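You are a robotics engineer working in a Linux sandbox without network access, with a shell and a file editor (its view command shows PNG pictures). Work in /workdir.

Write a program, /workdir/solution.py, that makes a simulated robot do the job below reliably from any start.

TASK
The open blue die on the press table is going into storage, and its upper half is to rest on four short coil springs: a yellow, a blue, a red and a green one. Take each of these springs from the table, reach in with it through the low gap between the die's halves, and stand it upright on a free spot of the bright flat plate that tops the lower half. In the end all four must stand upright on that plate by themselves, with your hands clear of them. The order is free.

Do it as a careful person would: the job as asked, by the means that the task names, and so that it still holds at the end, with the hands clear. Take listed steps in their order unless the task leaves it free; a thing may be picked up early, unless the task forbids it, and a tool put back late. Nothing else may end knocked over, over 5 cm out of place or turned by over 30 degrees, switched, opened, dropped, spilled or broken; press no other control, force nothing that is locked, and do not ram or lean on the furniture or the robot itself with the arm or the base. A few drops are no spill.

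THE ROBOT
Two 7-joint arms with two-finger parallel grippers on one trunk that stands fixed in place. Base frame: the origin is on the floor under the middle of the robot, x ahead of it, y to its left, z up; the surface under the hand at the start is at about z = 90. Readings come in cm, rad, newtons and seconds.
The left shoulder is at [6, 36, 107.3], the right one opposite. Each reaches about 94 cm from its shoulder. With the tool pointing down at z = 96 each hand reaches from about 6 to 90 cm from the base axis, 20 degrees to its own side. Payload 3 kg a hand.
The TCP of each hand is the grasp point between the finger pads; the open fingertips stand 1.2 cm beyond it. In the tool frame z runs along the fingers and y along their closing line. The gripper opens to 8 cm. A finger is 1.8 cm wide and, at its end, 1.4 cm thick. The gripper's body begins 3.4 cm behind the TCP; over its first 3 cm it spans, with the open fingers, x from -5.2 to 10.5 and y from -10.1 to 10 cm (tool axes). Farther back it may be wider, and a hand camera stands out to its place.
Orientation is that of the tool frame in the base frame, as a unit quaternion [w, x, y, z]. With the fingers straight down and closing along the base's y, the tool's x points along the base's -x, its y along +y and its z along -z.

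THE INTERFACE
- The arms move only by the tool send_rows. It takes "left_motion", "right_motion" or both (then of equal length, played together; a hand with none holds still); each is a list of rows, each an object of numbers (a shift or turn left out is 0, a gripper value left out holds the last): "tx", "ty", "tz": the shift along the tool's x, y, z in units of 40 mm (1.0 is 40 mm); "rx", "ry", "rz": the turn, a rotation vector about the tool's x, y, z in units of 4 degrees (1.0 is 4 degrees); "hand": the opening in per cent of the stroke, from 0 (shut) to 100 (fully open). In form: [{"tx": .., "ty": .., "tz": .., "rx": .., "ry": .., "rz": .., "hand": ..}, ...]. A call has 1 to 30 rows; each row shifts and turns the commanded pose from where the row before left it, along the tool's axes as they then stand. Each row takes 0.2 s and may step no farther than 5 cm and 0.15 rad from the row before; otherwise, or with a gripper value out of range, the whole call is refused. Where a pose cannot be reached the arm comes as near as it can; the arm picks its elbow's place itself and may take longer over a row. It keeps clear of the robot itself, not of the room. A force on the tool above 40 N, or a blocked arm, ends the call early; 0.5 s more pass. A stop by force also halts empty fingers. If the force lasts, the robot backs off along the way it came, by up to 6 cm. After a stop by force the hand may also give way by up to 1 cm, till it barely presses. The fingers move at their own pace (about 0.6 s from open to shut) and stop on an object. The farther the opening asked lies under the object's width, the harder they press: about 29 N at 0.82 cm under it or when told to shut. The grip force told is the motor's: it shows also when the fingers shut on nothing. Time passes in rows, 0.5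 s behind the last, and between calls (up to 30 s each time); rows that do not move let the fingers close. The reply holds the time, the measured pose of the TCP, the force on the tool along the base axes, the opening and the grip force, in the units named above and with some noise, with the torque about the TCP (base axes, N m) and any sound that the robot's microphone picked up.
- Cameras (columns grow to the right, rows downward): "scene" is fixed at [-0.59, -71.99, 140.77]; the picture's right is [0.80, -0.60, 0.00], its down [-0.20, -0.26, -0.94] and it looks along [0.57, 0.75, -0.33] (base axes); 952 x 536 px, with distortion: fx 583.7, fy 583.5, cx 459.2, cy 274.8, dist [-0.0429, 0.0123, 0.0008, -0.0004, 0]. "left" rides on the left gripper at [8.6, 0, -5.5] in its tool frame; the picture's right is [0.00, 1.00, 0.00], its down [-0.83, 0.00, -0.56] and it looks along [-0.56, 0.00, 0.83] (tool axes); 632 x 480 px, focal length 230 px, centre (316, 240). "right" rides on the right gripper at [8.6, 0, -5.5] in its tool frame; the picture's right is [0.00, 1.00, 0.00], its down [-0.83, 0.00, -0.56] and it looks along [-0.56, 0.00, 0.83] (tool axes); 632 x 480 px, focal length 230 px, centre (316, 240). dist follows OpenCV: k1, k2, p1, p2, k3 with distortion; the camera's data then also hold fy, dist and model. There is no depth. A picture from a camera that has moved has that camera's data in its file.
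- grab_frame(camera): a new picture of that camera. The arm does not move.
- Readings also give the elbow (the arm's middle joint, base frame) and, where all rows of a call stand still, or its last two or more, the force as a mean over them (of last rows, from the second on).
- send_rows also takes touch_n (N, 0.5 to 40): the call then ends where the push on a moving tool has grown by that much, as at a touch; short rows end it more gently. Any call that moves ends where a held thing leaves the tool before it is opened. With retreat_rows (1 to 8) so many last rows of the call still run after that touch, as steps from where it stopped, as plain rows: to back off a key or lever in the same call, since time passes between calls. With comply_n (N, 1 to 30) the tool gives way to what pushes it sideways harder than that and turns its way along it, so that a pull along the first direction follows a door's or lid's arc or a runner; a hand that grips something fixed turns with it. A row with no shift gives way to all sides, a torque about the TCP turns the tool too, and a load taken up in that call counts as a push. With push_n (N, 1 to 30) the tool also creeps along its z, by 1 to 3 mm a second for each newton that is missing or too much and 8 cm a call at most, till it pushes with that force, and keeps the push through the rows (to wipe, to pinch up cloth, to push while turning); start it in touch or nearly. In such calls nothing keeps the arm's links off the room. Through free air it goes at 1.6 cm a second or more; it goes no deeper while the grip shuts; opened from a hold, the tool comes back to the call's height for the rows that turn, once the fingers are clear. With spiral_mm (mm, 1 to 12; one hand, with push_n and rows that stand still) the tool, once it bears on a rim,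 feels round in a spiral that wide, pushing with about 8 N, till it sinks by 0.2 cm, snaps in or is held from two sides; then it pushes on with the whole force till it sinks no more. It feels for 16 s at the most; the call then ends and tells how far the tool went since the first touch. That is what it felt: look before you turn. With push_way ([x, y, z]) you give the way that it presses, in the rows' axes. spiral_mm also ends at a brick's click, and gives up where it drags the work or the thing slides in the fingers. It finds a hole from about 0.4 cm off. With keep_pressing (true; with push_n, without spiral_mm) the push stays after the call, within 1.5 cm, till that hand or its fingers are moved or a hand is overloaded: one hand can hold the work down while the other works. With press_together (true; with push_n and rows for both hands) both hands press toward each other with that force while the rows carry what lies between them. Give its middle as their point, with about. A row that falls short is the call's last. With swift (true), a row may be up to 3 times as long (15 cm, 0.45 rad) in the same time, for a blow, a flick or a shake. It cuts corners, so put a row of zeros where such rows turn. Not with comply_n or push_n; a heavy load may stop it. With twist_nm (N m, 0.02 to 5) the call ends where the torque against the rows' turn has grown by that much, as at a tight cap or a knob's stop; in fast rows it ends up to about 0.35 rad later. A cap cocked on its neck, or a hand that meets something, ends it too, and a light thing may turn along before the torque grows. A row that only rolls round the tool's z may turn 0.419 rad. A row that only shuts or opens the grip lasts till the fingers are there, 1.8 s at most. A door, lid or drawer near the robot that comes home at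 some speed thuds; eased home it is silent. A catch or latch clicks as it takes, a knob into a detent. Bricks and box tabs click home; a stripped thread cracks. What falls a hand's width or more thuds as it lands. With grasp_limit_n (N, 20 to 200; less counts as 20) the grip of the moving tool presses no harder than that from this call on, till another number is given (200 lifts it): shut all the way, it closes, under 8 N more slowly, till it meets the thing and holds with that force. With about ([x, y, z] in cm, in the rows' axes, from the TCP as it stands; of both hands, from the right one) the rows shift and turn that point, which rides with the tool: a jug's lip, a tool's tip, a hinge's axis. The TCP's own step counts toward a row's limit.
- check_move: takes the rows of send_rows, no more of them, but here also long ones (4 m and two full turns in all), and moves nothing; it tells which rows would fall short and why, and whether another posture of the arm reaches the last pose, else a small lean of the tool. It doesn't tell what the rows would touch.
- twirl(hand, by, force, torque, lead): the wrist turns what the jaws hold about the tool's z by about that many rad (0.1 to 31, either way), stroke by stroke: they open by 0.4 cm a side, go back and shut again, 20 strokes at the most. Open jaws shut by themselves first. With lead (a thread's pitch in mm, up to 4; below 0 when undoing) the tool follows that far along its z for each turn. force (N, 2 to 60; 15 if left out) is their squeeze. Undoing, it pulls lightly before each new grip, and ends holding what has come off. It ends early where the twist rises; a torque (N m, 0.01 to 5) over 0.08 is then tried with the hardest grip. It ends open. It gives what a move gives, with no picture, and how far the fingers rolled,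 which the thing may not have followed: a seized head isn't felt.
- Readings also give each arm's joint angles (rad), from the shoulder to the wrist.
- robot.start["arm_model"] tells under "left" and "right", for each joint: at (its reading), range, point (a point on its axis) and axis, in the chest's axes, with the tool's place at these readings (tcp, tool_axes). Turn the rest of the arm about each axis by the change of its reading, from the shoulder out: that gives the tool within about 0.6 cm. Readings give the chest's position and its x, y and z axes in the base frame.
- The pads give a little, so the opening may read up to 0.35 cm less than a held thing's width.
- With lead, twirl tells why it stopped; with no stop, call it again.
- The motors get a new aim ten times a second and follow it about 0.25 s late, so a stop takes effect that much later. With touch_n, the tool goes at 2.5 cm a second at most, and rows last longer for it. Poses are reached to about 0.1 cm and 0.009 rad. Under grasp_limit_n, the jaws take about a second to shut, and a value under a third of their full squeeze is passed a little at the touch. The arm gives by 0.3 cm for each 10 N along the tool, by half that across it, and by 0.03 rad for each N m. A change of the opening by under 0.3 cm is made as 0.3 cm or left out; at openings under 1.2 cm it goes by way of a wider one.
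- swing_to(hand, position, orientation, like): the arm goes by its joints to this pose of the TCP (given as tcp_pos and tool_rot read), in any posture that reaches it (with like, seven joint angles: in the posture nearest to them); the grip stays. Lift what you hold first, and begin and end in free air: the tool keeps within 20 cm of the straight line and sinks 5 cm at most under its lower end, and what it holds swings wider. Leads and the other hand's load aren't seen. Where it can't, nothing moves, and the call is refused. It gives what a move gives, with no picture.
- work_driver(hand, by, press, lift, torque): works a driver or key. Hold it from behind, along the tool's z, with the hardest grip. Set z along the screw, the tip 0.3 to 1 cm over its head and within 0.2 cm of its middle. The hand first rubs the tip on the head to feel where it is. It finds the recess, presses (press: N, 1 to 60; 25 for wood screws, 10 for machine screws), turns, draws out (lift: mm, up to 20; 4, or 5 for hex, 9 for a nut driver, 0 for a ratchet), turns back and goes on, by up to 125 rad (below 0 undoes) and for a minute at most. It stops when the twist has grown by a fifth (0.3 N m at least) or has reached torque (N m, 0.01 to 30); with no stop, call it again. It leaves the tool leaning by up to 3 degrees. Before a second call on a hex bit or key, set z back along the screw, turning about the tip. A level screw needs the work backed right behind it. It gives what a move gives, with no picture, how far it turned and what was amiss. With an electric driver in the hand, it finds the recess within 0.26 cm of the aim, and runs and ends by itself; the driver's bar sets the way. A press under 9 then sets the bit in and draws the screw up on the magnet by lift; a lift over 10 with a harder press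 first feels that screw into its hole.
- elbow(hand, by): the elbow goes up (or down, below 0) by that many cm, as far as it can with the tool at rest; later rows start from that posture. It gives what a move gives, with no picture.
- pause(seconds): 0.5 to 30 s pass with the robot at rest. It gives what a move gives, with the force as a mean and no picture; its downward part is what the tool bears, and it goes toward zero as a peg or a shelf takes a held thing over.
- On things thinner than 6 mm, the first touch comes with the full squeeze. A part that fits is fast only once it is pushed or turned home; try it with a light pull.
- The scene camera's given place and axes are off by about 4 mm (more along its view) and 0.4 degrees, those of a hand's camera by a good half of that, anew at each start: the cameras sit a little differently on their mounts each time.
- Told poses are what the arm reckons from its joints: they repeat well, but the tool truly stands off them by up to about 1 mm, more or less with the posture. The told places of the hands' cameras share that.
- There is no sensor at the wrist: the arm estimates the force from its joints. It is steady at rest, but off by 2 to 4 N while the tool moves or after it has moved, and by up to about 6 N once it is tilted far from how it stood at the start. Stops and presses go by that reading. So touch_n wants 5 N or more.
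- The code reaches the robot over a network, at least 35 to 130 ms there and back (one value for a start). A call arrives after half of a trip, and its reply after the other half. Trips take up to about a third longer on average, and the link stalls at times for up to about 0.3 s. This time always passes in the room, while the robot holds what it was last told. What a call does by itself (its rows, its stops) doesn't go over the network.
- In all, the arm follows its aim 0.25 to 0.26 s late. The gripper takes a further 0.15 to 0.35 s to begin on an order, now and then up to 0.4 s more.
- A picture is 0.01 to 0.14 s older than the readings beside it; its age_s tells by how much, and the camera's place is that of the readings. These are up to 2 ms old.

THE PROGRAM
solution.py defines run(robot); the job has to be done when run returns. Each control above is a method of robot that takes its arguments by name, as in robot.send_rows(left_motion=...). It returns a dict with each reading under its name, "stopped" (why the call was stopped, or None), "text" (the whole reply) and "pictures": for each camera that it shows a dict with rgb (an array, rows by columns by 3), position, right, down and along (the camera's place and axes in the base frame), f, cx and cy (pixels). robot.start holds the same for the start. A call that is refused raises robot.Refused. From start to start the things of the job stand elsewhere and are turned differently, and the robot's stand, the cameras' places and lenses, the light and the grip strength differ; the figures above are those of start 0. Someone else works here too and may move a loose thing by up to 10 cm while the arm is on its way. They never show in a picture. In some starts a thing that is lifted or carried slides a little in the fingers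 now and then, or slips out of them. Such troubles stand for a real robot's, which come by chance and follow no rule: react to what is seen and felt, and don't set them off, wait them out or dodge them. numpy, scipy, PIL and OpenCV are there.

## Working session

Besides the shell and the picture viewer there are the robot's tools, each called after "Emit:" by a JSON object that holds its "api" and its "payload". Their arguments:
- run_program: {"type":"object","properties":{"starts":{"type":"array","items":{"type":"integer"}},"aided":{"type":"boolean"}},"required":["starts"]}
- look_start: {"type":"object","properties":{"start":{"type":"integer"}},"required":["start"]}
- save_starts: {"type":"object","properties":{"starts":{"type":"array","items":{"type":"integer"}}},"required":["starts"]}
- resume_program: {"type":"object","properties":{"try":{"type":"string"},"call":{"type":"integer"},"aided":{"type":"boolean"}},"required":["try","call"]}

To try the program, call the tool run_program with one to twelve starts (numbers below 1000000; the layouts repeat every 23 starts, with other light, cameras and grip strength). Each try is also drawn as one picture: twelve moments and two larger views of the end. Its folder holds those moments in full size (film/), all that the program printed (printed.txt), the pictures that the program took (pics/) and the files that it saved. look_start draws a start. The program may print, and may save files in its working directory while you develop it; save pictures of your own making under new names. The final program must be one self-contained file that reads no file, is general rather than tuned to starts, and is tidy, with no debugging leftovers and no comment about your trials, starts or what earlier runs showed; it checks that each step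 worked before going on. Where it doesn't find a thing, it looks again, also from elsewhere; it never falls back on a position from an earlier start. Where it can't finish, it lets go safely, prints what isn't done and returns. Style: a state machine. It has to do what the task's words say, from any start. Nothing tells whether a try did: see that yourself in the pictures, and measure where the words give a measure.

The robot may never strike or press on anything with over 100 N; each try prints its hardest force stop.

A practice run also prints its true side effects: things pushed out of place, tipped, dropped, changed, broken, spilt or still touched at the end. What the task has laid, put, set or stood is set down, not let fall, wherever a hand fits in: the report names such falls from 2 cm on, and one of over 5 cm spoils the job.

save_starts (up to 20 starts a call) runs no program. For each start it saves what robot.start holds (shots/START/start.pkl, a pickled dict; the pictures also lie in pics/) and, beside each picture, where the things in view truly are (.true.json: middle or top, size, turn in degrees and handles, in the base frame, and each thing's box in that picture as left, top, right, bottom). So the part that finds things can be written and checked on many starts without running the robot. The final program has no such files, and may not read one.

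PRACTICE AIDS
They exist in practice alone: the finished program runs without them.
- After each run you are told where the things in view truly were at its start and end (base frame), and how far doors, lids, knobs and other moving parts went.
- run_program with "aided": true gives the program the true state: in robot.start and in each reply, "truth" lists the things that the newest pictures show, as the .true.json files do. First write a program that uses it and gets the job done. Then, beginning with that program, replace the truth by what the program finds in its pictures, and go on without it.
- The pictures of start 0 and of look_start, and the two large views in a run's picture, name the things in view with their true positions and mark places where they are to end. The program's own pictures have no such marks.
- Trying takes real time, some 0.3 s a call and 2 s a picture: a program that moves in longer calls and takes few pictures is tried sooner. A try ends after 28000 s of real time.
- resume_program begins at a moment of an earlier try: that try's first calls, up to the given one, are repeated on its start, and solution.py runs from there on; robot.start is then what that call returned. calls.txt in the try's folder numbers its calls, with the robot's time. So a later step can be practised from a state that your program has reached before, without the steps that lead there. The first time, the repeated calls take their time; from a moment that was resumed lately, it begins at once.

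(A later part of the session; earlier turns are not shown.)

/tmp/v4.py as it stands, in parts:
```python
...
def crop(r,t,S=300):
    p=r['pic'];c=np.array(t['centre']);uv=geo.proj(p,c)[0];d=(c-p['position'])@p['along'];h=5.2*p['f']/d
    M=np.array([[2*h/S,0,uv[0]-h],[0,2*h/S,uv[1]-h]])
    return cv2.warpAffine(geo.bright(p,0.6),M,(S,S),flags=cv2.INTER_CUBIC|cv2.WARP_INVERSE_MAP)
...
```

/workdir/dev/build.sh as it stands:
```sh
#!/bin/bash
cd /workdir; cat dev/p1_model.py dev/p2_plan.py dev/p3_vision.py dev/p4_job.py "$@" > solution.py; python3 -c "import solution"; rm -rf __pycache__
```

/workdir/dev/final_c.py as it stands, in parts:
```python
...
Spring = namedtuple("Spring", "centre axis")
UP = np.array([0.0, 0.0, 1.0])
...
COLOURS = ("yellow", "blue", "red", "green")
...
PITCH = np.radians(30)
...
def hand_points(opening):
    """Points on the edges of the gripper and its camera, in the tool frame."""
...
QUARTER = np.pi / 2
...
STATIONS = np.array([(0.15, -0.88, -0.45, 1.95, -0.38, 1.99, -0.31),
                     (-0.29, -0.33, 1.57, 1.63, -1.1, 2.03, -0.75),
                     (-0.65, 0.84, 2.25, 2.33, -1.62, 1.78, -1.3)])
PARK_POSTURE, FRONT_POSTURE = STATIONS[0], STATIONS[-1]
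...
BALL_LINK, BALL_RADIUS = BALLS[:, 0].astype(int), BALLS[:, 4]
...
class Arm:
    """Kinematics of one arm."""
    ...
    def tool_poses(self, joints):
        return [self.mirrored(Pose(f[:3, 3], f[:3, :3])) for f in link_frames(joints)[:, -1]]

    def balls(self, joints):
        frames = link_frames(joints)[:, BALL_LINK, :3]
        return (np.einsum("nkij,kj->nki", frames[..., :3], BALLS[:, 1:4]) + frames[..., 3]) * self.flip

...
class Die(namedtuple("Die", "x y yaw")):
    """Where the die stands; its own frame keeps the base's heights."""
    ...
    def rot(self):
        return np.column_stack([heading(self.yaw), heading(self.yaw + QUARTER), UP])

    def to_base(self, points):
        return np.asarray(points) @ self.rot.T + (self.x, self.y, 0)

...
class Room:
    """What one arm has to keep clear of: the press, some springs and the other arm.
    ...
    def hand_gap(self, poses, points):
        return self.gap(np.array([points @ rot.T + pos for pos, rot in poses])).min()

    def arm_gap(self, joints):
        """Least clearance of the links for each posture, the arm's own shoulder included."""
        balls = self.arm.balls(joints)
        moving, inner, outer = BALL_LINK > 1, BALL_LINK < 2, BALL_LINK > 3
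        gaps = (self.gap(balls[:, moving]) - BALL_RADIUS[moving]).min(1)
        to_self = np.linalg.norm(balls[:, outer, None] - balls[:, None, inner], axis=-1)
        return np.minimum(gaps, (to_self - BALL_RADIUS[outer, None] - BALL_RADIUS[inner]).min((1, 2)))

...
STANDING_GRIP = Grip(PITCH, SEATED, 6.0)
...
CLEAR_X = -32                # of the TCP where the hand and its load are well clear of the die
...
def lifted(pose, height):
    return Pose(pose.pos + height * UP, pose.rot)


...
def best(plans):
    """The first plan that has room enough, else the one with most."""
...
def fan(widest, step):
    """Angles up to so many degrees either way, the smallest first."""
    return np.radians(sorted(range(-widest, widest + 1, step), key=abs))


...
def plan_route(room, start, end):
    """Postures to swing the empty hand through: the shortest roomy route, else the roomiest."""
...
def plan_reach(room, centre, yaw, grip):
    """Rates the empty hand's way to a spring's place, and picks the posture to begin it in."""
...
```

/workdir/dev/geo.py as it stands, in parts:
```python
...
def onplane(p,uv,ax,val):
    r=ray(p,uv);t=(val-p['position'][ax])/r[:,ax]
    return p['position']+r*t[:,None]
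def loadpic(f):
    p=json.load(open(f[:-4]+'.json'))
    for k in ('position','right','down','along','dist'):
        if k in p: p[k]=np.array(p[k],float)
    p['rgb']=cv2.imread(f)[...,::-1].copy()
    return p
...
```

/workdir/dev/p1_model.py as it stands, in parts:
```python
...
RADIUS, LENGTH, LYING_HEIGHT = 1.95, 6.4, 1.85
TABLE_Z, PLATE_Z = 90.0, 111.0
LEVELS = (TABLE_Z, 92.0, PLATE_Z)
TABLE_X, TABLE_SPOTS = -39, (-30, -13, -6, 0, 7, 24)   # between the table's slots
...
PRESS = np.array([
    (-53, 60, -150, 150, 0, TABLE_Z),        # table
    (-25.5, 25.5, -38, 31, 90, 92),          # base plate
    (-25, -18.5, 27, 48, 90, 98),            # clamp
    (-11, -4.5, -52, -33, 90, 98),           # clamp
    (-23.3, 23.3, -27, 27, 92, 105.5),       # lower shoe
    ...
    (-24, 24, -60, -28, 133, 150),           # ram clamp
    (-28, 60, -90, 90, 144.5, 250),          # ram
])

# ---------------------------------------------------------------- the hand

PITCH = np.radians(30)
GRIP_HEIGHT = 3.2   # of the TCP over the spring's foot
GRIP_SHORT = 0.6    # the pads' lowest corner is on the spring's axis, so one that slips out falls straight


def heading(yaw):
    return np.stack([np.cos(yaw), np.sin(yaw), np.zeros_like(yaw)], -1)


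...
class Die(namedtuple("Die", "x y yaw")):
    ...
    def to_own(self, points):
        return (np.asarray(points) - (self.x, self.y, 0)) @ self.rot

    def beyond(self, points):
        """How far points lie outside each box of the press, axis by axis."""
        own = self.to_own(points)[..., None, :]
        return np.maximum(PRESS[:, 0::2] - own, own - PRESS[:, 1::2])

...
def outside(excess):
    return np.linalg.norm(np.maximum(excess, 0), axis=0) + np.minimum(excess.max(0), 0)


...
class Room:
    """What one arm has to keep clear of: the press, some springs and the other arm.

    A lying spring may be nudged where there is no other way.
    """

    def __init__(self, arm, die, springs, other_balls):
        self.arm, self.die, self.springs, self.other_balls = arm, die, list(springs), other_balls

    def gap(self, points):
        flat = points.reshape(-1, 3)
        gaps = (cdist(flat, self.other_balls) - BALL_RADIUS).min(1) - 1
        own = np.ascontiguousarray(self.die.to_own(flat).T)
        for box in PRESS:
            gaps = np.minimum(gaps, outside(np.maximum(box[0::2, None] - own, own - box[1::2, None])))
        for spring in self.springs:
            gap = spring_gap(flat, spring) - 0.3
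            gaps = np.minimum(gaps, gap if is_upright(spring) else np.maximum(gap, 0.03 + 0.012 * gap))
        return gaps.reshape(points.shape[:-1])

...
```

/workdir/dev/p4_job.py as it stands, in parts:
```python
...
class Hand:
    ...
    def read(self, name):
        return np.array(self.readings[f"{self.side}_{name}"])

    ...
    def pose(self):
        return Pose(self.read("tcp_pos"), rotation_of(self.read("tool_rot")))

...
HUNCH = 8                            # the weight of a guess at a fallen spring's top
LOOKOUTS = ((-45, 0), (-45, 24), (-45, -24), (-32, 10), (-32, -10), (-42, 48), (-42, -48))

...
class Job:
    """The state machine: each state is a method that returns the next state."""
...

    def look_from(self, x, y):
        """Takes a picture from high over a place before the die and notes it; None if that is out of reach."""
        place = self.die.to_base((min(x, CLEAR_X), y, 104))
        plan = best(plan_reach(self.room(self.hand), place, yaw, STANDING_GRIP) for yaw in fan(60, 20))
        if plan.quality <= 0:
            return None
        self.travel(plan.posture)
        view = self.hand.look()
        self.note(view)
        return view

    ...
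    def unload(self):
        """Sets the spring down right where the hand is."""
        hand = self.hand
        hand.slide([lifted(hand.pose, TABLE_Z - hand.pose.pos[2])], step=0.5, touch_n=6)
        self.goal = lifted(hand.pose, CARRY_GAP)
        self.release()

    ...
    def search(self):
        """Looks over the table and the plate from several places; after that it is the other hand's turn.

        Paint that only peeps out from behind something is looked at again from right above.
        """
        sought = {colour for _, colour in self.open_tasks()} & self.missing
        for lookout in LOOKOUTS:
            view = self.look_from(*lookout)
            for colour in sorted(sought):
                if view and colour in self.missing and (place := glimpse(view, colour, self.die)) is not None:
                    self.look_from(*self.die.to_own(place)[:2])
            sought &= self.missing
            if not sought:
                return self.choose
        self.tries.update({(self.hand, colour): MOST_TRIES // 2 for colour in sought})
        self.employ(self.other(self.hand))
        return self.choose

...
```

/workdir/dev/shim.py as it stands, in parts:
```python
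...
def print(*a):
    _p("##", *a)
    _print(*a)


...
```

View /tmp/fails.png

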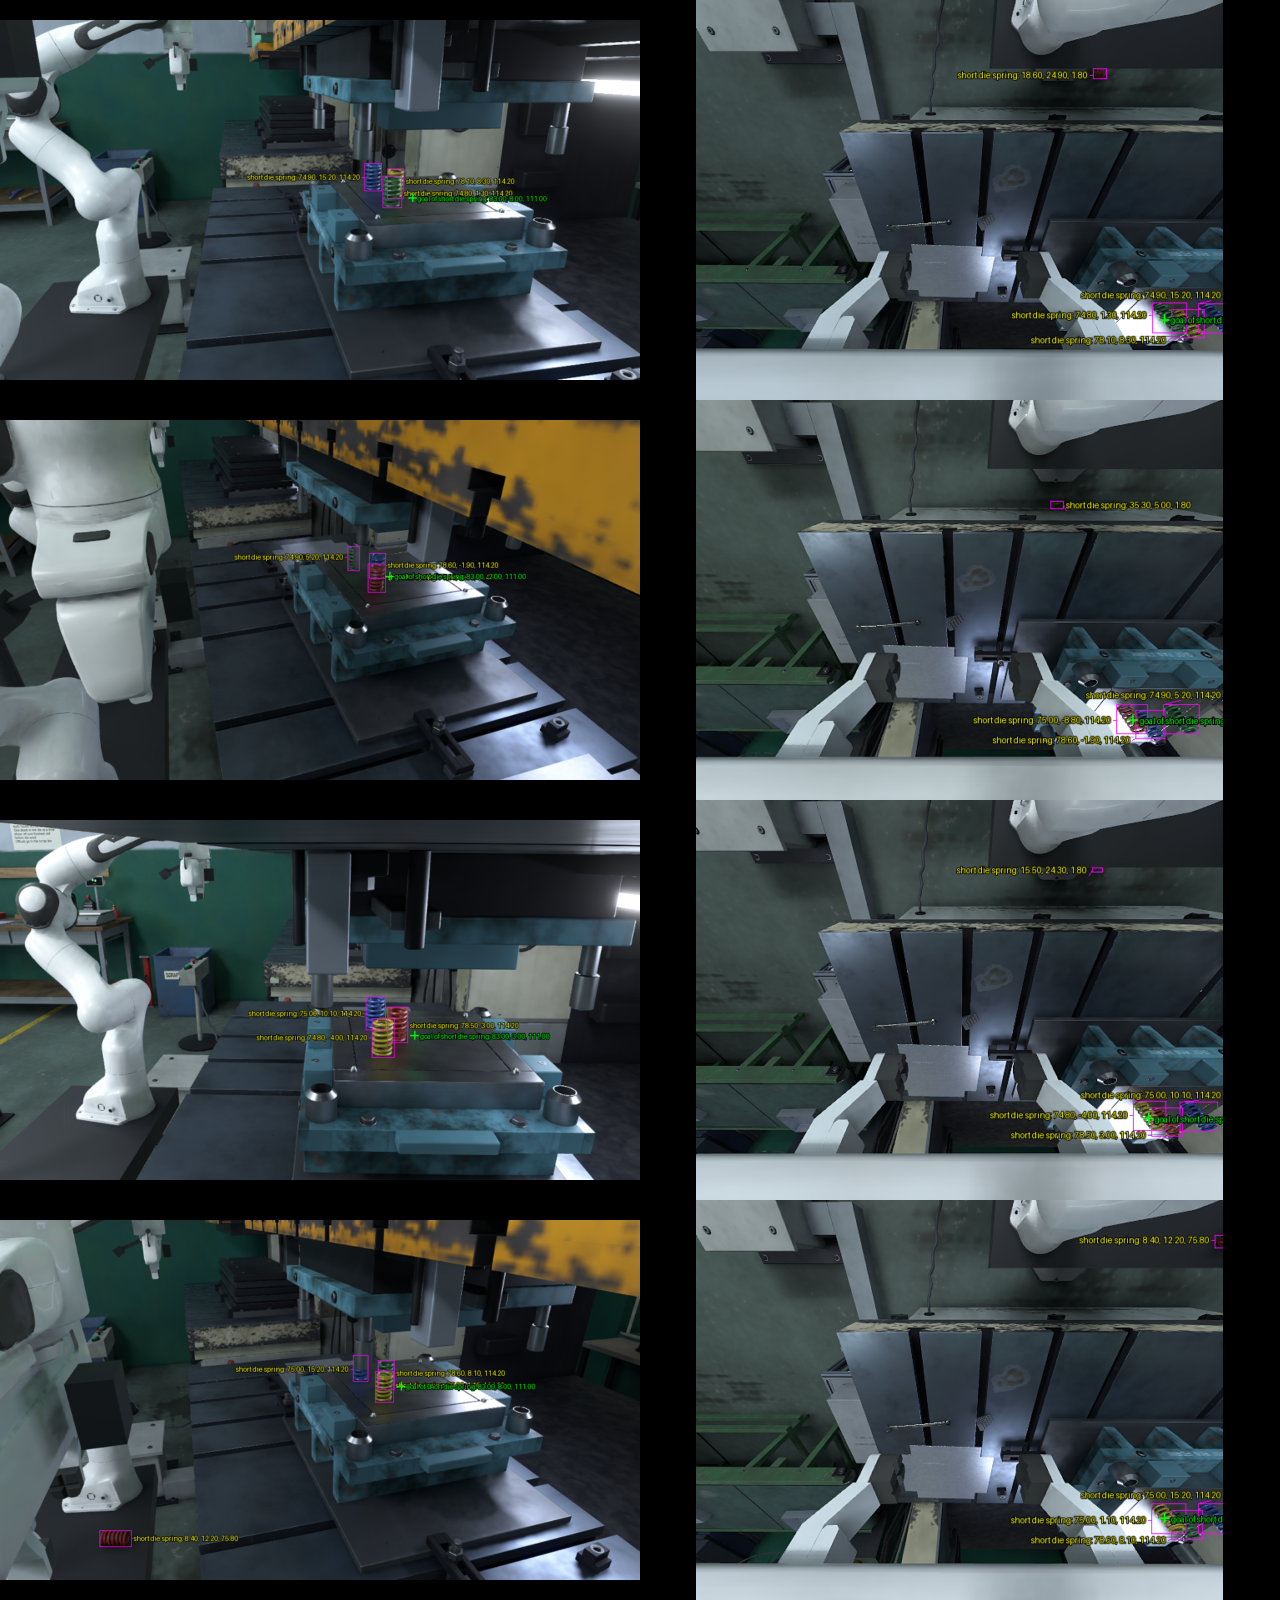

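```bash
cd /workdir; cat dev/lib.py; cat dev/shim.py; cat /tmp/res1.py; cat /tmp/drop2.py; tail -3 runs/040_start161/calls.txt
```

```text
import sys,time,glob,pickle;sys.path.insert(0,'/workdir/dev')
exec(''.join(open('/workdir/dev/'+f).read() for f in ('p1_model.py','p2_plan.py','p3_vision.py')))
import geo,logs,mont
np.set_printoptions(precision=2,suppress=True,linewidth=220)
def rot_of(q): return Rotation.from_quat(np.roll(q,-1)).as_matrix()
def start_views(d): return [View(d['pictures'][c],Pose(np.array(d[c+'_tcp_pos']),rot_of(d[c+'_tool_rot'])),d[c+'_gripper_width']) for c in ('right','left')]
def rec_view(r): return View(r['pic'],Pose(r['pos'],r['rot']),r['width'])


# ---- development logging
import pickle as _pk
np.set_printoptions(precision=2, suppress=True, linewidth=220)
_LOG = []
_JOB = [None]
_F = [None]


def _p(*a):
    if _F[0] is None:
        _F[0] = open("trace.txt", "w")
    _print(*a, file=_F[0], flush=True)


import builtins as _b
_print = _b.print


def print(*a):
    _p("##", *a)
    _print(*a)


class _Spy:
    def __init__(self, robot):
        self._r = robot
        self.start = robot.start
        self.Refused = robot.Refused
        self.n = 0

    def __getattr__(self, name):
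        def call(**kw):
            r = getattr(self._r, name)(**kw)
            self.n += 1
            job = _JOB[0]
            if name == "grab_frame":
                cam = kw["camera"]
                p = r["pictures"][cam]
                p["truth"] = r.get("truth")
                hand = [h for h in job.hands if h.side == cam]
                hand = hand[0] if hand else job.hands[0]
                rec = dict(n=self.n, state=job._state, colour=job.colour, side=cam, pos=hand.pose.pos, rot=hand.pose.rot, width=hand.width, truth=r.get("truth"),
                           pic={k: v for k, v in p.items() if k not in ("rgb", "truth")}, png=cv2.imencode(".png", p["rgb"][..., ::-1])[1].tobytes())
                _LOG.append(rec)
                s = ""
                for t in r.get("truth") or []:
                    if t["name"] == "short die spring":
                        d = np.array(t["centre"]) - hand.pose.pos
                        s += " | %s t%d" % (np.array(t["centre"]), t["tilt"])
                        if np.linalg.norm(d) < 5:
                            s += " IN%s" % (LEVEL @ (hand.pose.rot.T @ d))
                _p("   %3d look %s%s" % (self.n, cam, s))
            else:
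                side = kw.get("hand") or ("left" if "left_motion" in kw else "right")
                R = rotation_of(r[side + "_tool_rot"])
                _p("   %3d %-9s %s t=%.1f %s yaw %.0f pitch %.1f q %s w %.2f F %s %s" % (
                    self.n, name, side[0], r["t"], np.array(r[side + "_tcp_pos"]), np.degrees(np.arctan2(R[1, 2], R[0, 2])), -np.degrees(np.arcsin(np.clip(R[2, 2], -1, 1))),
                    np.array(r[side + "_joint angles"]), r[side + "_gripper_width"], np.array(r[side + "_ft_force"]), (r["stopped"] or "").split(";")[0].replace("the force on the tool changed by as much as was asked","TOUCH")),
                    ("LIKE-OFF %.2f" % np.abs(np.array(r[side + "_joint angles"]) - kw["like"]).max()) if name == "swing_to" and np.abs(np.array(r[side + "_joint angles"]) - kw["like"]).max() > 0.15 else "",
                    " ".join(l for l in r["text"].split("\n") if "sound" in l or "heard" in l or "short" in l and "spring" not in l))
            return r
        return call


def run(robot):
    if "TRUTH0" in globals():
        TRUTH0[0] = robot.start.get("truth")
    job = _JOB[0] = Job(_Spy(robot))
    job._state = None
    for name in STATE_NAMES if "STATE_NAMES" in globals() else "survey search choose approach take carry enter place put_down recover finish".split():
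        def wrap(f, name=name):
            def g():
                job._state = name
                if "HELD" in globals():
                    HELD[0] = job.colour if name in ("lift", "carry", "enter", "set_down") else None
                _p("==", name, job.colour, "missing", sorted(job.missing), {c: "%s%s" % (s.centre, "" if s.axis[2] > 0.9 else s.axis) for c, s in job.springs.items() if name in ("choose", "take") and (name == "choose" or c == job.colour)})
                return f()
            return g
        setattr(job, name, wrap(getattr(job, name)))
    try:
        job.run()
    finally:
        _pk.dump(dict(log=_LOG, truth=robot.start.get("truth")), open("log.pkl", "wb"))


_te = top_evidence


def top_evidence(view, spring):
    e = _te(view, spring)
    _p("       evidence %.1f seat %s" % (e, LEVEL @ view.pose.rot.T @ (spring.centre - view.pose.pos)))
    return e


def _survey(self):
    self.die = Die(78.0, 8.0, 0.0)
    self.hand = self.hands[1]
    self.springs = dict(blue=Spring(np.array([70.1, 1.1, 114.2]), UP), red=Spring(np.array([73.6, 8.1, 114.2]), UP),
                        green=Spring(np.array([48.0, 8, 107]), UP))
    self.stood = {"blue", "red"}
    self.missing = {"green", "yellow"}
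    self.sureness["green"] = HUNCH
    for n in range(5):
        for h in self.hands:
            self.rounds[n][h, "yellow"] = 99
    return self.choose


Job.survey = _survey


_R = np.random.default_rng()
_DONE = set()
_enter0 = Job.enter


def _enter(self):
    if self.colour in _DONE:
        return _enter0(self)
    _DONE.add(self.colour)
    hand = self.hand
    self.goal = self.plan.way[-1]
    lean = Rotation.from_rotvec(np.radians(_R.normal(size=3) * (2, 2, 0))).as_matrix()
    p = at_height(hand.pose, _R.uniform(7, 15))
    hand.go(Pose(p.pos, lean @ p.rot))
    hand.open_to(6)
    hand.go(p)
    raise Trouble("D")


Job.enter = _enter
215 445.4 s grab_frame
216 448.9 s swing_to
217 453.0 s swing_to
```

View /workdir/runs/040_start161/film/11_453s.png

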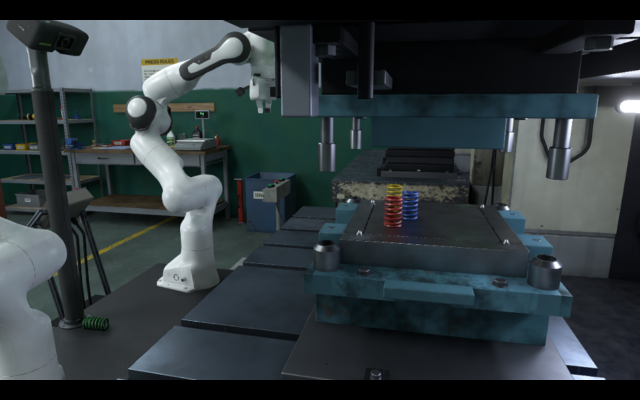

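```bash
cd /workdir; cat runs/040_start161/pics/000_scene.json; python3 - <<'E'
from PIL import Image
im=Image.open('/workdir/runs/040_start161/pics/000_scene.png').crop((0,0,476,536)).resize((952,1072))
im=im.point(lambda v:255*(v/255)**0.6)
im.save('/tmp/sc.png')
E
cat dev/geo.py | head -40
```

```text
{"position": [78.42, -93.85, 136.4], "right": [0.9741, 0.226, 0.0], "down": [0.0504, -0.2174, -0.9748], "along": [-0.2203, 0.9496, -0.2231], "f": 630.6, "cx": 459.2, "cy": 274.8, "fy": 630.4, "dist": [-0.0429, 0.0123, 0.0008, -0.0004, 0], "model": "radial", "age_s": 0.096}import pickle,json,cv2,numpy as np
def load(s):
    d=pickle.load(open(f'/workdir/shots/{s}/start.pkl','rb'))
    th={}
    for c in ('scene','left','right'):
        for t in json.load(open(f'/workdir/shots/{s}/pics/000_{c}.true.json'))['things']:
            th[(t['name'],tuple(t.get('centre',t.get('top'))))]=t
    die=[t for t in th.values() if t['name']=='die nest'][0]
    spr=sorted([t['centre'] for t in th.values() if t['name']=='short die spring'],key=lambda c:-c[1])
    return d,np.array(die['top']),np.array(spr)
def proj(p,P):
    P=np.atleast_2d(P)-p['position']
    x=P@p['right'];y=P@p['down'];z=P@p['along']
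    x=x/z;y=y/z
    if 'dist' in p:
        k1,k2,p1,p2,k3=p['dist'];r2=x*x+y*y;k=1+k1*r2+k2*r2*r2+k3*r2**3
        x,y=x*k+2*p1*x*y+p2*(r2+2*x*x),y*k+p1*(r2+2*y*y)+2*p2*x*y
    return np.c_[p['cx']+p['f']*x,p['cy']+p.get('fy',p['f'])*y]
def ray(p,uv):
    K=np.array([[p['f'],0,p['cx']],[0,p.get('fy',p['f']),p['cy']],[0,0,1]])
    n=cv2.undistortPoints(np.array(uv,float).reshape(-1,1,2),K,np.array(p.get('dist',np.zeros(5)),float)).reshape(-1,2)
    return n[:,:1]*p['right']+n[:,1:]*p['down']+p['along']
def onplane(p,uv,ax,val):
    r=ray(p,uv);t=(val-p['position'][ax])/r[:,ax]
    return p['position']+r*t[:,None]
def loadpic(f):
    p=json.load(open(f[:-4]+'.json'))
    for k in ('position','right','down','along','dist'):
        if k in p: p[k]=np.array(p[k],float)
    p['rgb']=cv2.imread(f)[...,::-1].copy()
    return p
def bright(p,g=0.6): return (255*(p['rgb'][...,::-1]/255.)**g).astype(np.uint8).copy()
```

View /tmp/sc.png

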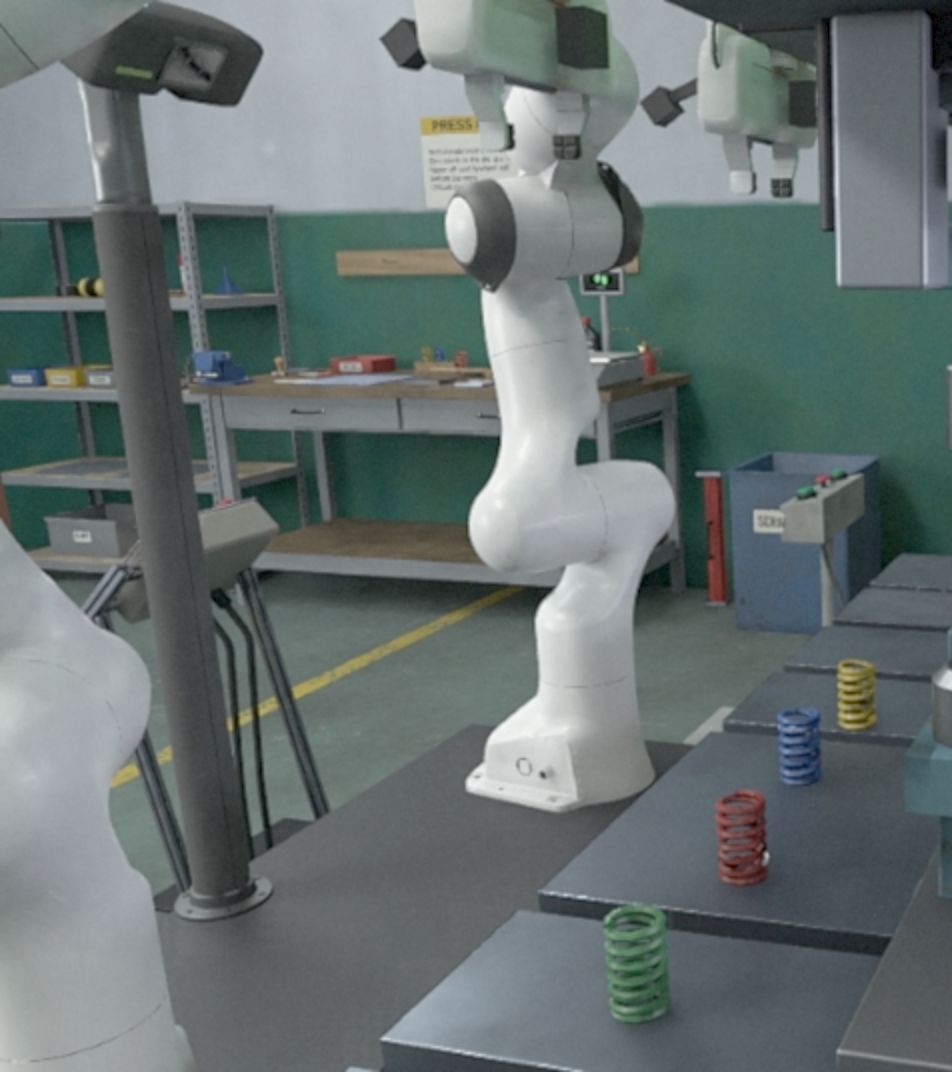

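```bash
cd /workdir; python3 - <<'E'
import sys;sys.path.insert(0,'dev')
import geo,numpy as np
np.set_printoptions(precision=1,suppress=True)
p=geo.loadpic('runs/040_start161/pics/000_scene.png')
for n,uv in dict(poleL=(175,905),poleR=(273,888),poleF=(224,920),corner=(472,725),back=(255,860),far=(690,745),baseL=(468,790),baseF=(560,810),baseR=(655,770)).items():
    print(n,geo.onplane(p,[np.array(uv)/2],2,74))
for n,uv in dict(pl=(190,880),pr=(250,875),tl=(93,205),tr=(160,205),h1=(60,60),h2=(262,50),h3=(235,105),h4=(150,0)).items():
    print(n,geo.onplane(p,[np.array(uv)/2],1,0))
# front edge from the parked hand's pictures
import glob
print(sorted(glob.glob('runs/040_start161/pics/*.png'))[:3])
q=geo.loadpic('runs/040_start161/pics/000_right.png')
E
cat > /tmp/m2.py <<'E'


def _survey(self):
    self.die = Die(83.0, 3.0, 0.0)
    self.missing = set(COLOURS)
    for hand, yaw in ((self.hands[0], 90), (self.hands[1], -90)):
        self.hand = hand
        for centre, y, pitch in (((12, -8, 96), yaw, 45), ((20, -8, 96), yaw * 1.4, 45)):
            c = np.array(centre, float) * hand.arm.flip
            room = self.room(hand)
            room.other_balls = np.vstack([room.other_balls])
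            plan = plan_reach(room, c, np.radians(y), STANDING_GRIP._replace(pitch=np.radians(pitch)))
            _p("plan", hand.side, centre, y, plan.quality, plan.posture)
    return None


Job.survey = _survey
E
```

```text
poleL [[-19.7  -0.3  74. ]]
poleR [[-12.6   5.1  74. ]]
poleF [[-12.7  -1.6  74. ]]
corner [[-18.8  51.8  74. ]]
back [[-18.9  10.   74. ]]
far [[13.6 51.9 74. ]]
baseL [[-6.9 32.  74. ]]
baseF [[ 6.8 29.4 74. ]]
baseR [[12.6 43.  74. ]]
pl [[-17.7   0.   76.8]]
pr [[-10.4   0.   78.3]]
tl [[-18.1   0.  141.7]]
tr [[-10.9   0.  141.6]]
h1 [[-19.7   0.  154. ]]
h2 [[  1.1   0.  153.8]]
h3 [[ -2.1   0.  149.6]]
h4 [[ -9.5   0.  158.3]]
['runs/040_start161/pics/000_left.png', 'runs/040_start161/pics/000_right.png', 'runs/040_start161/pics/000_scene.png']
```

```bash
cd /workdir; mkdir -p dev/v_c; cp dev/p1_model.py dev/p2_plan.py dev/p3_vision.py dev/p4_job.py dev/v_c/; cat /tmp/t4.py; python3 - <<'E'
def sub(f,a,b):
    s=open(f).read(); assert s.count(a)==1,(f,a,s.count(a)); open(f,'w').write(s.replace(a,b))
m='dev/p1_model.py'
sub(m,"""TABLE_Z, PLATE_Z = 90.0, 111.0
LEVELS = (TABLE_Z, 92.0, PLATE_Z)""","""STAND_Z, TABLE_Z, PLATE_Z = 74.0, 90.0, 111.0
LEVELS = (STAND_Z, TABLE_Z, 92.0, PLATE_Z)""")
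sub(m,"""    (-28, 60, -90, 90, 144.5, 250),          # ram
])
""","""    (-28, 60, -90, 90, 144.5, 250),          # ram
])
# The robot's own stand, in the base frame: a spring that bounces off the table may land on it.
STAND = np.array([
    (-19, 17, -52, 52, 0, STAND_Z),          # top
    (-9, 14, 27, 45, 74, 88),                # foot of an arm
    (-9, 14, -45, -27, 74, 88),              # foot of an arm
    (-19.5, -10.5, -4.5, 4.5, 74, 75),       # foot of the pole
    (-18.3, -11.7, -3.3, 3.3, 74, 150),      # pole
    (-20, 2, -9, 9, 148, 160),               # head
])
TOPS = np.r_[PRESS[:, 5], STAND[:, 5]]
""")
import re,glob
for f in glob.glob('dev/p[1-4]_*.py'):
    if 'def beyond' in open(f).read(): print(f)
E
grep -n "def beyond" dev/p1_model.py dev/p2_plan.py; grep -n "class Room" dev/p1_model.py dev/p2_plan.py
```

```text
exec(open('/workdir/dev/lib.py').read())
R,L=Arm('right'),Arm('left')
def yaw(p): return round(np.degrees(np.arctan2(p.rot[1,2],p.rot[0,2])))
def sim(die,spr):
    todo={c:Spring(np.array(p,float),UP) for c,p in zip(COLOURS,spr)};done={}
    cur=R;worst=1;out=[]
    while todo:
        opts=[]
        for a,b in ((R,L),(L,R)):
            ob=b.balls(PARK_POSTURE[None])[0]
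            for c in todo:
                room=Room(a,die,[s for k,s in todo.items() if k!=c]+list(done.values()),ob)
                pk=plan_pick(room,todo[c])
                opts.append((pk.quality*(1-0.004*abs(todo[c].centre[1]-die.y))*(1.15 if a is cur else 1),a,c,pk,room))
        _,a,c,pk,room=max(opts,key=lambda o:o[0])
        if pk.quality<=0: out.append('FAIL');worst=-1;break
        del todo[c]
        pl=plan_place(room,a.follow(pk.posture[None],trace([pk.way[0],lifted(pk.way[-1],LOW)],3))[0,-1])
        cur=a;p=carried(pl.way[-1],SEATED).centre;p[2]=PLATE_Z+3.2;done[c]=Spring(p,UP)
        worst=min(worst,pk.quality,pl.quality)
        out.append('%s%s %.2f(%d) %.2f(%d,%d) h%.0f'%(a.side[0].upper(),c[0],pk.quality,yaw(pk.way[0]),pl.quality,yaw(pl.way[0]),round(die.to_own(p)[1]),pl.way[1].pos[2]-93.2))
    return worst,out
for s in range(int(sys.argv[1]),int(sys.argv[2])):
    d,die,spr=geo.load(s);t=time.time()
    w,o=sim(Die(die[0],die[1],0),spr);print(s,'%.2f'%w,'%.0fs'%(time.time()-t),' | '.join(o),flush=True)
dev/p1_model.py
dev/p1_model.py:282:    def beyond(self, points):
dev/p1_model.py:308:class Room:
```

```bash
cd /workdir; cp dev/p1_model.py /tmp/p1_new.py; cp dev/v_c/p1_model.py dev/p1_model.py; python3 /tmp/t4.py 0 23 > /tmp/plans_before.txt; cp /tmp/p1_new.py dev/p1_model.py
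python3 - <<'E'
def sub(f,a,b):
    s=open(f).read(); assert s.count(a)==1,(f,a,s.count(a)); open(f,'w').write(s.replace(a,b))
m='dev/p1_model.py'
sub(m,'''    def beyond(self, points):
        """How far points lie outside each box of the press, axis by axis."""
        own = self.to_own(points)[..., None, :]
        return np.maximum(PRESS[:, 0::2] - own, own - PRESS[:, 1::2])

    def has_surface(self, point, level, slack):
        """Whether a spring at this point could rest on the front part of the press at that height."""
        (x, y, _), beyond = self.to_own(point), self.beyond(point)
        return (x < 15 and abs(y) < 80 and (beyond[PRESS[:, 5] == level, :2] < slack - 0.6).all(1).any()
''','''    def boxes(self, points):
        """The boxes of the press and those of the stand, each with the points in their frame."""
        return (PRESS, self.to_own(points)), (STAND, points)

    def beyond(self, points):
        """How far points lie outside each box, axis by axis."""
        return np.concatenate([np.maximum(boxes[:, 0::2] - own[..., None, :], own[..., None, :] - boxes[:, 1::2])
                               for boxes, own in self.boxes(points)], -2)

    def has_surface(self, point, level, slack):
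        """Whether a spring at this point could rest at that height, on the stand or the front part of the press."""
        (x, y, _), beyond = self.to_own(point), self.beyond(point)
        return (x < 15 and abs(y) < 80 and (beyond[TOPS == level, :2] < slack - 0.6).all(1).any()
''')
sub(m,'''        own = np.ascontiguousarray(self.die.to_own(flat).T)
        for box in PRESS:
            gaps = np.minimum(gaps, outside(np.maximum(box[0::2, None] - own, own - box[1::2, None])))
''','''        for boxes, own in self.die.boxes(flat):
            own = np.ascontiguousarray(own.T)
            for box in boxes:
                gaps = np.minimum(gaps, outside(np.maximum(box[0::2, None] - own, own - box[1::2, None])))
''')
sub(m,"keep clear of: the press, some springs and the other arm.","keep clear of: the press, the stand, some springs and the other arm.")
E
python3 /tmp/t4.py 0 23 > /tmp/plans_after.txt; diff <(cut -d' ' -f1,2,4- /tmp/plans_before.txt) <(cut -d' ' -f1,2,4- /tmp/plans_after.txt) && echo same; head -3 /tmp/plans_before.txt /tmp/plans_after.txt
```

```text
Still running in the background as job /tmp/bash_jobs.1000/09898b0c06ce (pid 11699).
```

```bash
cat /tmp/bash_jobs.1000/09898b0c06ce/stdout /tmp/bash_jobs.1000/09898b0c06ce/stderr | cut -c1-200
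cd /workdir; cat > /tmp/m3.py <<'E'
exec(open('/workdir/dev/lib.py').read())
R,L=Arm('right'),Arm('left')
for die in (Die(78,-2,0),Die(83,3,0),Die(88,8,0)):
  for a,b in ((R,L),(L,R)):
    room=Room(a,die,[],b.balls(PARK_POSTURE[None])[0])
    for x,pitch in ((-62,90),(-62,105),(-55,105),(-55,120)):
        t=time.time()
        g=STANDING_GRIP._replace(pitch=np.radians(pitch))
        plan=best(plan_reach(room,die.to_base((x,0,104)),yaw,g) for yaw in fan(60,20))
        print(die.x,a.side,x,pitch,'%.2f'%plan.quality,plan.posture,plan.way[0].pos if plan.way else None, plan.way[0].rot[:,1] if plan.way else None,'%.1fs'%(time.time()-t))
E
python3 /tmp/m3.py
```

```text
same
==> /tmp/plans_before.txt <==
0 0.88 22s Rb 0.91(0) 0.91(0,0) h3 | Rr 0.96(-30) 1.00(-30,-7) h3 | Ry 0.88(0) 0.88(0,7) h3 | Rg 0.92(-70) 1.00(-70,0) h3
1 0.87 15s Rb 0.91(0) 0.91(0,0) h6 | Rr 0.87(-20) 0.93(-20,-7) h6 | Rg 0.87(-50) 0.87(-50,7) h3 | Ry 0.92(0) 1.00(0,0) h3
2 0.86 23s Rb 0.94(0) 0.94(0,0) h3 | Rr 0.92(-30) 0.96(-30,-7) h3 | Ry 0.86(20) 0.86(20,7) h3 | Rg 0.91(-70) 1.00(-70,0) h3

==> /tmp/plans_after.txt <==
0 0.88 24s Rb 0.91(0) 0.91(0,0) h3 | Rr 0.96(-30) 1.00(-30,-7) h3 | Ry 0.88(0) 0.88(0,7) h3 | Rg 0.92(-70) 1.00(-70,0) h3
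1 0.87 17s Rb 0.91(0) 0.91(0,0) h6 | Rr 0.87(-20) 0.93(-20,-7) h6 | Rg 0.87(-50) 0.87(-50,7) h3 | Ry 0.92(0) 1.00(0,0) h3
2 0.86 24s Rb 0.94(0) 0.94(0,0) h3 | Rr 0.92(-30) 0.96(-30,-7) h3 | Ry 0.86(20) 0.86(20,7) h3 | Rg 0.91(-70) 1.00(-70,0) h3
78 right -62 90 0.92 [-0.43  1.21  2.37  2.26 -0.75  1.88 -1.03] [ 15.7   -2.   120.52] [ 0. -1.  0.] 0.0s
78 right -62 105 0.91 [-0.55  1.2   2.31  2.25 -0.55  1.73 -1.13] [ 15.84  -2.   120.58] [ 0. -1.  0.] 0.0s
78 right -55 105 0.91 [-0.6   1.19  2.25  2.15 -0.59  1.79 -1.28] [ 22.84  -2.   120.58] [ 0. -1.  0.] 0.0s
78 right -55 120 0.88 [-0.31  1.23  2.12  1.9  -0.49  2.13 -1.81] [ 23.   -2.  120.6] [ 0.64 -0.77 -0.  ] 0.5s
78 left -62 90 0.92 [-0.43  1.06  2.3   2.18 -0.72  1.77 -1.11] [ 15.7   -2.   120.52] [ 0. -1.  0.] 0.0s
78 left -62 105 0.91 [-0.4   1.19  2.24  2.15 -0.62  1.74 -1.1 ] [ 15.84  -2.   120.58] [ 0. -1.  0.] 0.0s
78 left -55 105 0.91 [-0.46  1.17  2.18  2.06 -0.64  1.79 -1.25] [ 22.84  -2.   120.58] [ 0. -1.  0.] 0.0s
78 left -55 120 0.89 [-0.37  1.16  2.06  1.9  -0.45  1.91 -1.59] [ 23.   -2.  120.6] [-0.34 -0.94  0.  ] 0.1s
83 right -62 90 0.93 [-0.43  1.08  2.24  2.11 -0.79  1.8  -1.19] [ 20.7    3.   120.52] [ 0. -1.  0.] 0.0s
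83 right -62 105 0.91 [-0.41  1.18  2.19  2.06 -0.66  1.78 -1.2 ] [ 20.84   3.   120.58] [ 0. -1.  0.] 0.0s
83 right -55 105 0.91 [-0.4   1.23  2.14  1.94 -0.74  1.88 -1.3 ] [ 27.84   3.   120.58] [ 0. -1.  0.] 0.0s
83 right -55 120 0.90 [-0.46  1.18  2.04  1.89 -0.49  1.79 -1.39] [ 28.    3.  120.6] [ 0. -1.  0.] 0.0s
83 left -62 90 0.92 [-0.58  1.18  2.36  2.24 -0.74  1.85 -1.2 ] [ 20.7    3.   120.52] [ 0. -1.  0.] 0.0s
83 left -62 105 0.91 [-0.59  1.24  2.28  2.2  -0.59  1.8  -1.22] [ 20.84   3.   120.58] [ 0. -1.  0.] 0.0s
83 left -55 105 0.91 [-0.59  1.25  2.22  2.07 -0.67  1.88 -1.34] [ 27.84   3.   120.58] [ 0. -1.  0.] 0.0s
83 left -55 120 0.89 [-0.52  1.16  2.08  1.91 -0.45  1.99 -1.71] [ 28.    3.  120.6] [-0.34 -0.94  0.  ] 0.1s
88 right -62 90 0.92 [-0.25  1.12  2.13  1.91 -0.93  1.88 -1.24] [ 25.7    8.   120.52] [ 0. -1.  0.] 0.0s
88 right -62 105 0.91 [-0.27  1.15  2.07  1.85 -0.74  1.82 -1.28] [ 25.84   8.   120.58] [ 0. -1.  0.] 0.0s
88 right -55 105 0.90 [-0.26  1.14  2.01  1.7  -0.78  1.88 -1.43] [ 32.84   8.   120.58] [ 0. -1.  0.] 0.0s
88 right -55 120 0.89 [-0.26  1.15  1.93  1.62 -0.56  1.86 -1.46] [ 33.    8.  120.6] [ 0. -1.  0.] 0.0s
88 left -62 90 0.82 [-0.79  1.22  2.39  2.28 -0.73  1.88 -0.66] [ 25.77   7.81 120.52] [ 0.64 -0.77  0.  ] 0.2s
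88 left -62 105 0.91 [-0.78  1.26  2.31  2.21 -0.57  1.87 -1.38] [ 25.84   8.   120.58] [ 0. -1.  0.] 0.0s
88 left -55 105 0.91 [-0.8   1.19  2.22  2.07 -0.62  1.89 -1.55] [ 32.84   8.   120.58] [ 0. -1.  0.] 0.0s
88 left -55 120 0.88 [-0.79  1.18  2.11  1.99 -0.42  1.9  -1.58] [ 33.    8.  120.6] [ 0. -1.  0.] 0.0s
```

```bash
cd /workdir; python3 - <<'E'
def sub(f,a,b):
    s=open(f).read(); assert s.count(a)==1,(f,a,s.count(a)); open(f,'w').write(s.replace(a,b))
j='dev/p4_job.py'
sub(j,"LOOKOUTS = ((-45, 0), (-45, 24), (-45, -24), (-32, 10), (-32, -10), (-42, 48), (-42, -48))",
"""# Places before the die to look from; with the fingers straight down the camera looks back at the stand.
LOOKOUTS = ((-45, 0), (-45, 24), (-45, -24), (-32, 10), (-32, -10), (-62, 0, QUARTER), (-42, 48), (-42, -48))""")
sub(j,'''    def look_from(self, x, y):''','''    def look_from(self, x, y, pitch=PITCH):''')
sub(j,'''        place = self.die.to_base((min(x, CLEAR_X), y, 104))
        plan = best(plan_reach(self.room(self.hand), place, yaw, STANDING_GRIP) for yaw in fan(60, 20))''',
'''        place, grip = self.die.to_base((min(x, CLEAR_X), y, 104)), STANDING_GRIP._replace(pitch=pitch)
        plan = best(plan_reach(self.room(self.hand), place, yaw, grip) for yaw in fan(60, 20))''')
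sub(j,"Looks over the table and the plate from several places; after that it is the other hand's turn.","Looks over the table, the plate and the stand from several places; after that it is the other hand's turn.")
sub(j,"lifted(hand.pose, TABLE_Z - hand.pose.pos[2])","lifted(hand.pose, STAND_Z - hand.pose.pos[2])")
E
cat > /tmp/res2.py <<'E'


def _survey(self):
    self.die = Die(83.0, 3.0, 0.0)
    self.hand = self.hands[0]
    self.springs = dict(blue=Spring(np.array([78.8, 3.1, 114.2]), UP), red=Spring(np.array([75.4, -3.9, 114.2]), UP),
                        yellow=Spring(np.array([75.0, 10.1, 114.2]), UP), green=Spring(np.array([53.0, 5, 110]), UP))
    self.stood = {"blue", "red", "yellow"}
    self.missing = {"green"}
    self.sureness["green"] = HUNCH
    return self.choose


Job.survey = _survey
E
dev/build.sh dev/shim.py /tmp/res2.py
```

```text
(no output)
```

Emit:
{"api": "resume_program", "payload": {"try": "040_start161", "call": 217}}

```text
start 161: the program ran to its end; ended at 453 s after 0 calls; force stops 0; side effects: spring tipped; spring is still touched; picture: runs/041_start161/film.png
truly, at the start (base frame, cm): short die spring middle [43.9, 21.8, 93.2], turned 24.0 degrees; die nest top [83.0, 3.0, 111.0], turned -90.0 degrees; short die spring middle [44.3, -29.2, 93.2], turned -147.0 degrees; short die spring middle [42.7, 7.5, 93.2], turned 71.0 degrees; short die spring middle [44.3, -11.0, 93.2], turned 128.0 degrees
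truly, at the end (base frame, cm): short die spring middle [75.0, 10.1, 114.2], turned 173.0 degrees; die nest top [83.0, 3.0, 111.0], turned -90.0 degrees; short die spring middle [-7.3, -1.8, 75.8], turned 95.0 degrees; short die spring middle [78.8, 3.1, 114.2], turned 63.0 degrees; short die spring middle [75.4, -3.9, 114.2], turned 143.0 degrees
truly, parts that move: die lifter pad slides from 0 (shut) to 52 (open) mm: -0 at the start, -0 to -0 on the way, -0 at the end
le: the right arm has no free way.
Trouble: the right arm has no free way.
Trouble: the right arm has no free way.
Trouble: the right arm has no free way.
Trouble: the right arm has no free way.
Trouble: the right arm has no free way.
Trouble: the right arm has no free way.
Trouble: the right arm has no free way.
Trouble: the right arm has no free way.
Trouble: the right arm has no free way.
Trouble: the right arm has no free way.
Trouble: the right arm has no free way.
Trouble: the right arm has no free way.
Trouble: the right arm has no free way.
Trouble: the right arm has no free way.
Trouble: the right arm has no free way.
Trouble: the right arm has no free way.
Trouble: the right arm has no free way.
Trouble: the right arm has no free way.
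Trouble: the right arm has no free way.
Trouble: the right arm has no free way.
Trouble: the right arm has no free way.
Trouble: the right arm has no free way.
Trouble: the right arm has no free way.
Trouble: the right arm has no free way.
Trouble: the right arm has no free way.
Trouble: the right arm has no free way.
Trouble: the right arm has no free way.
Trouble: the right arm has no free way.
Trouble: the right arm has no free way.
Trouble: the right arm has no free way.
Trouble: the right arm has no free way.
Trouble: the right arm has no free way.
Trouble: the right arm has no free way.
Trouble: the right arm has no free way.
Trouble: the right arm has no free way.
Trouble: the right arm has no free way.
Trouble: the right arm has no free way.
Trouble: the right arm has no free way.
Trouble: the right arm has no free way.
Trouble: the right arm has no free way.
Trouble: the right arm has no free way.
Trouble: the right arm has no free way.
Trouble: the right arm has no free way.
Trouble: the right arm has no free way.
Trouble: the right arm has no free way.
Trouble: the right arm has no free way.
Trouble: the right arm has no free way.
Trouble: the right arm has no free way.
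Trouble: the right arm has no free way.
Trouble: the right arm has no free way.
Trouble: the right arm has no free way.
Trouble: the right arm has no free way.
Trouble: the right arm has no free way.
Trouble: the right arm has no free way.
Trouble: the right arm has no free way.
Trouble: the right arm has no free way.
Trouble: the right arm has no free way.
Trouble: the right arm has no free way.
Trouble: the right arm has no free way.
Trouble: the right arm has no free way.
Trouble: the right arm has no free way.
Not on the plate: green.
```

```bash
cd /workdir; head -5 runs/041_start161/trace.txt | cut -c1-200; cat > /tmp/m4.py <<'E'
exec(open('/workdir/dev/lib.py').read())
R,L=Arm('right'),Arm('left')
die=Die(83,3,0)
room=Room(R,die,[],L.balls(PARK_POSTURE[None])[0])
plan=best(plan_reach(room,die.to_base((-45,0,104)),yaw,STANDING_GRIP) for yaw in fan(60,20))
print(plan.posture, plan_route(room,PARK_POSTURE,plan.posture))
for a,b in zip(STATIONS,STATIONS[1:]):
    j=np.linspace(a,b,12)
    print(room.arm_gap(j), np.array([room.hand_gap([p],hand_points(8)) for p in R.tool_poses(j)]))
    B=R.balls(j)[:,BALL_LINK>1]
    for box in STAND:
        e=np.maximum(box[0::2]-B,B-box[1::2]); g=outside(np.moveaxis(e,-1,0))-BALL_RADIUS[BALL_LINK>1]
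        print('  ',box,g.min(1))
E
python3 /tmp/m4.py
```

```text
== survey None missing ['blue', 'green', 'red', 'yellow'] {}
== choose None missing ['green'] {'blue': '[ 78.8   3.1 114.2]', 'red': '[ 75.4  -3.9 114.2]', 'yellow': '[ 75.   10.1 114.2]', 'green': '[ 53.   5. 110.]'}
== search None missing ['green'] {}
## Trouble: the right arm has no free way.
== recover None missing ['green'] {}
[-0.65  0.91  2.2   2.37 -1.7   1.78 -1.31] (np.float64(-2.42089028011161), [array([-0.29, -0.33,  1.57,  1.63, -1.1 ,  2.03, -0.75]), array([-0.65,  0.91,  2.2 ,  2.37, -1.7 ,  1.78, -1.31])])
[18.95 19.17 19.38 16.12 11.78  7.85  4.79  1.96 -0.73 -2.25 -2.3  -1.82] [24.82 22.65 20.54 18.43 16.02 14.19 13.17 12.81 13.42 15.17 18.08 15.82]
   [-19.  17. -52.  52.   0.  74.] [42.97 43.9  44.79 45.63 46.43 47.18 47.88 48.53 49.12 49.66 50.15 50.57]
   [-9. 14. 27. 45. 74. 88.] [68.64 68.31 68.04 67.82 67.31 65.99 62.88 57.56 52.79 48.84 45.9  43.94]
   [ -9.  14. -45. -27.  74.  88.] [29.17 30.03 30.86 31.66 32.43 33.18 33.88 34.53 35.12 35.66 36.15 36.57]
   [-19.5 -10.5  -4.5   4.5  74.   75. ] [52.99 53.27 53.57 53.89 54.24 54.61 55.01 55.45 55.9  56.38 56.89 57.41]
   [-18.3 -11.7  -3.3   3.3  74.  150. ] [28.26 25.65 23.27 21.15 19.32 17.8  16.6  14.81 12.88 11.2   9.72  7.96]
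   [-20.   2.  -9.   9. 148. 160.] [25.39 22.79 20.5  16.12 11.78  7.85  4.79  1.96 -0.73 -2.25 -2.3  -1.82]
[-1.82 -0.94  1.39  4.34  7.37 10.07 12.5  14.83 16.81 16.17 14.95 13.62] [15.82 19.26 17.9  17.77 19.06 19.95 20.49 20.94 21.38 21.85 22.29 22.72]
   [-19.  17. -52.  52.   0.  74.] [50.57 51.29 51.73 50.75 49.57 48.69 48.11 47.82 47.77 47.23 45.63 43.85]
   [-9. 14. 27. 45. 74. 88.] [43.94 42.45 41.23 40.36 39.88 39.82 39.66 39.64 39.78 39.64 40.16 41.33]
   [ -9.  14. -45. -27.  74.  88.] [36.57 37.29 37.73 37.9  37.79 37.4  36.74 35.82 34.71 33.42 31.97 30.38]
   [-19.5 -10.5  -4.5   4.5  74.   75. ] [57.41 56.54 55.49 54.53 53.73 53.11 52.72 52.53 52.5  52.6  52.8  53.09]
   [-18.3 -11.7  -3.3   3.3  74.  150. ] [ 7.96 11.46 14.75 17.72 19.96 20.82 21.03 21.18 21.22 21.19 21.15 20.96]
   [-20.   2.  -9.   9. 148. 160.] [-1.82 -0.94  1.39  4.34  7.37 10.07 12.5  14.83 16.81 16.17 14.95 13.62]
```

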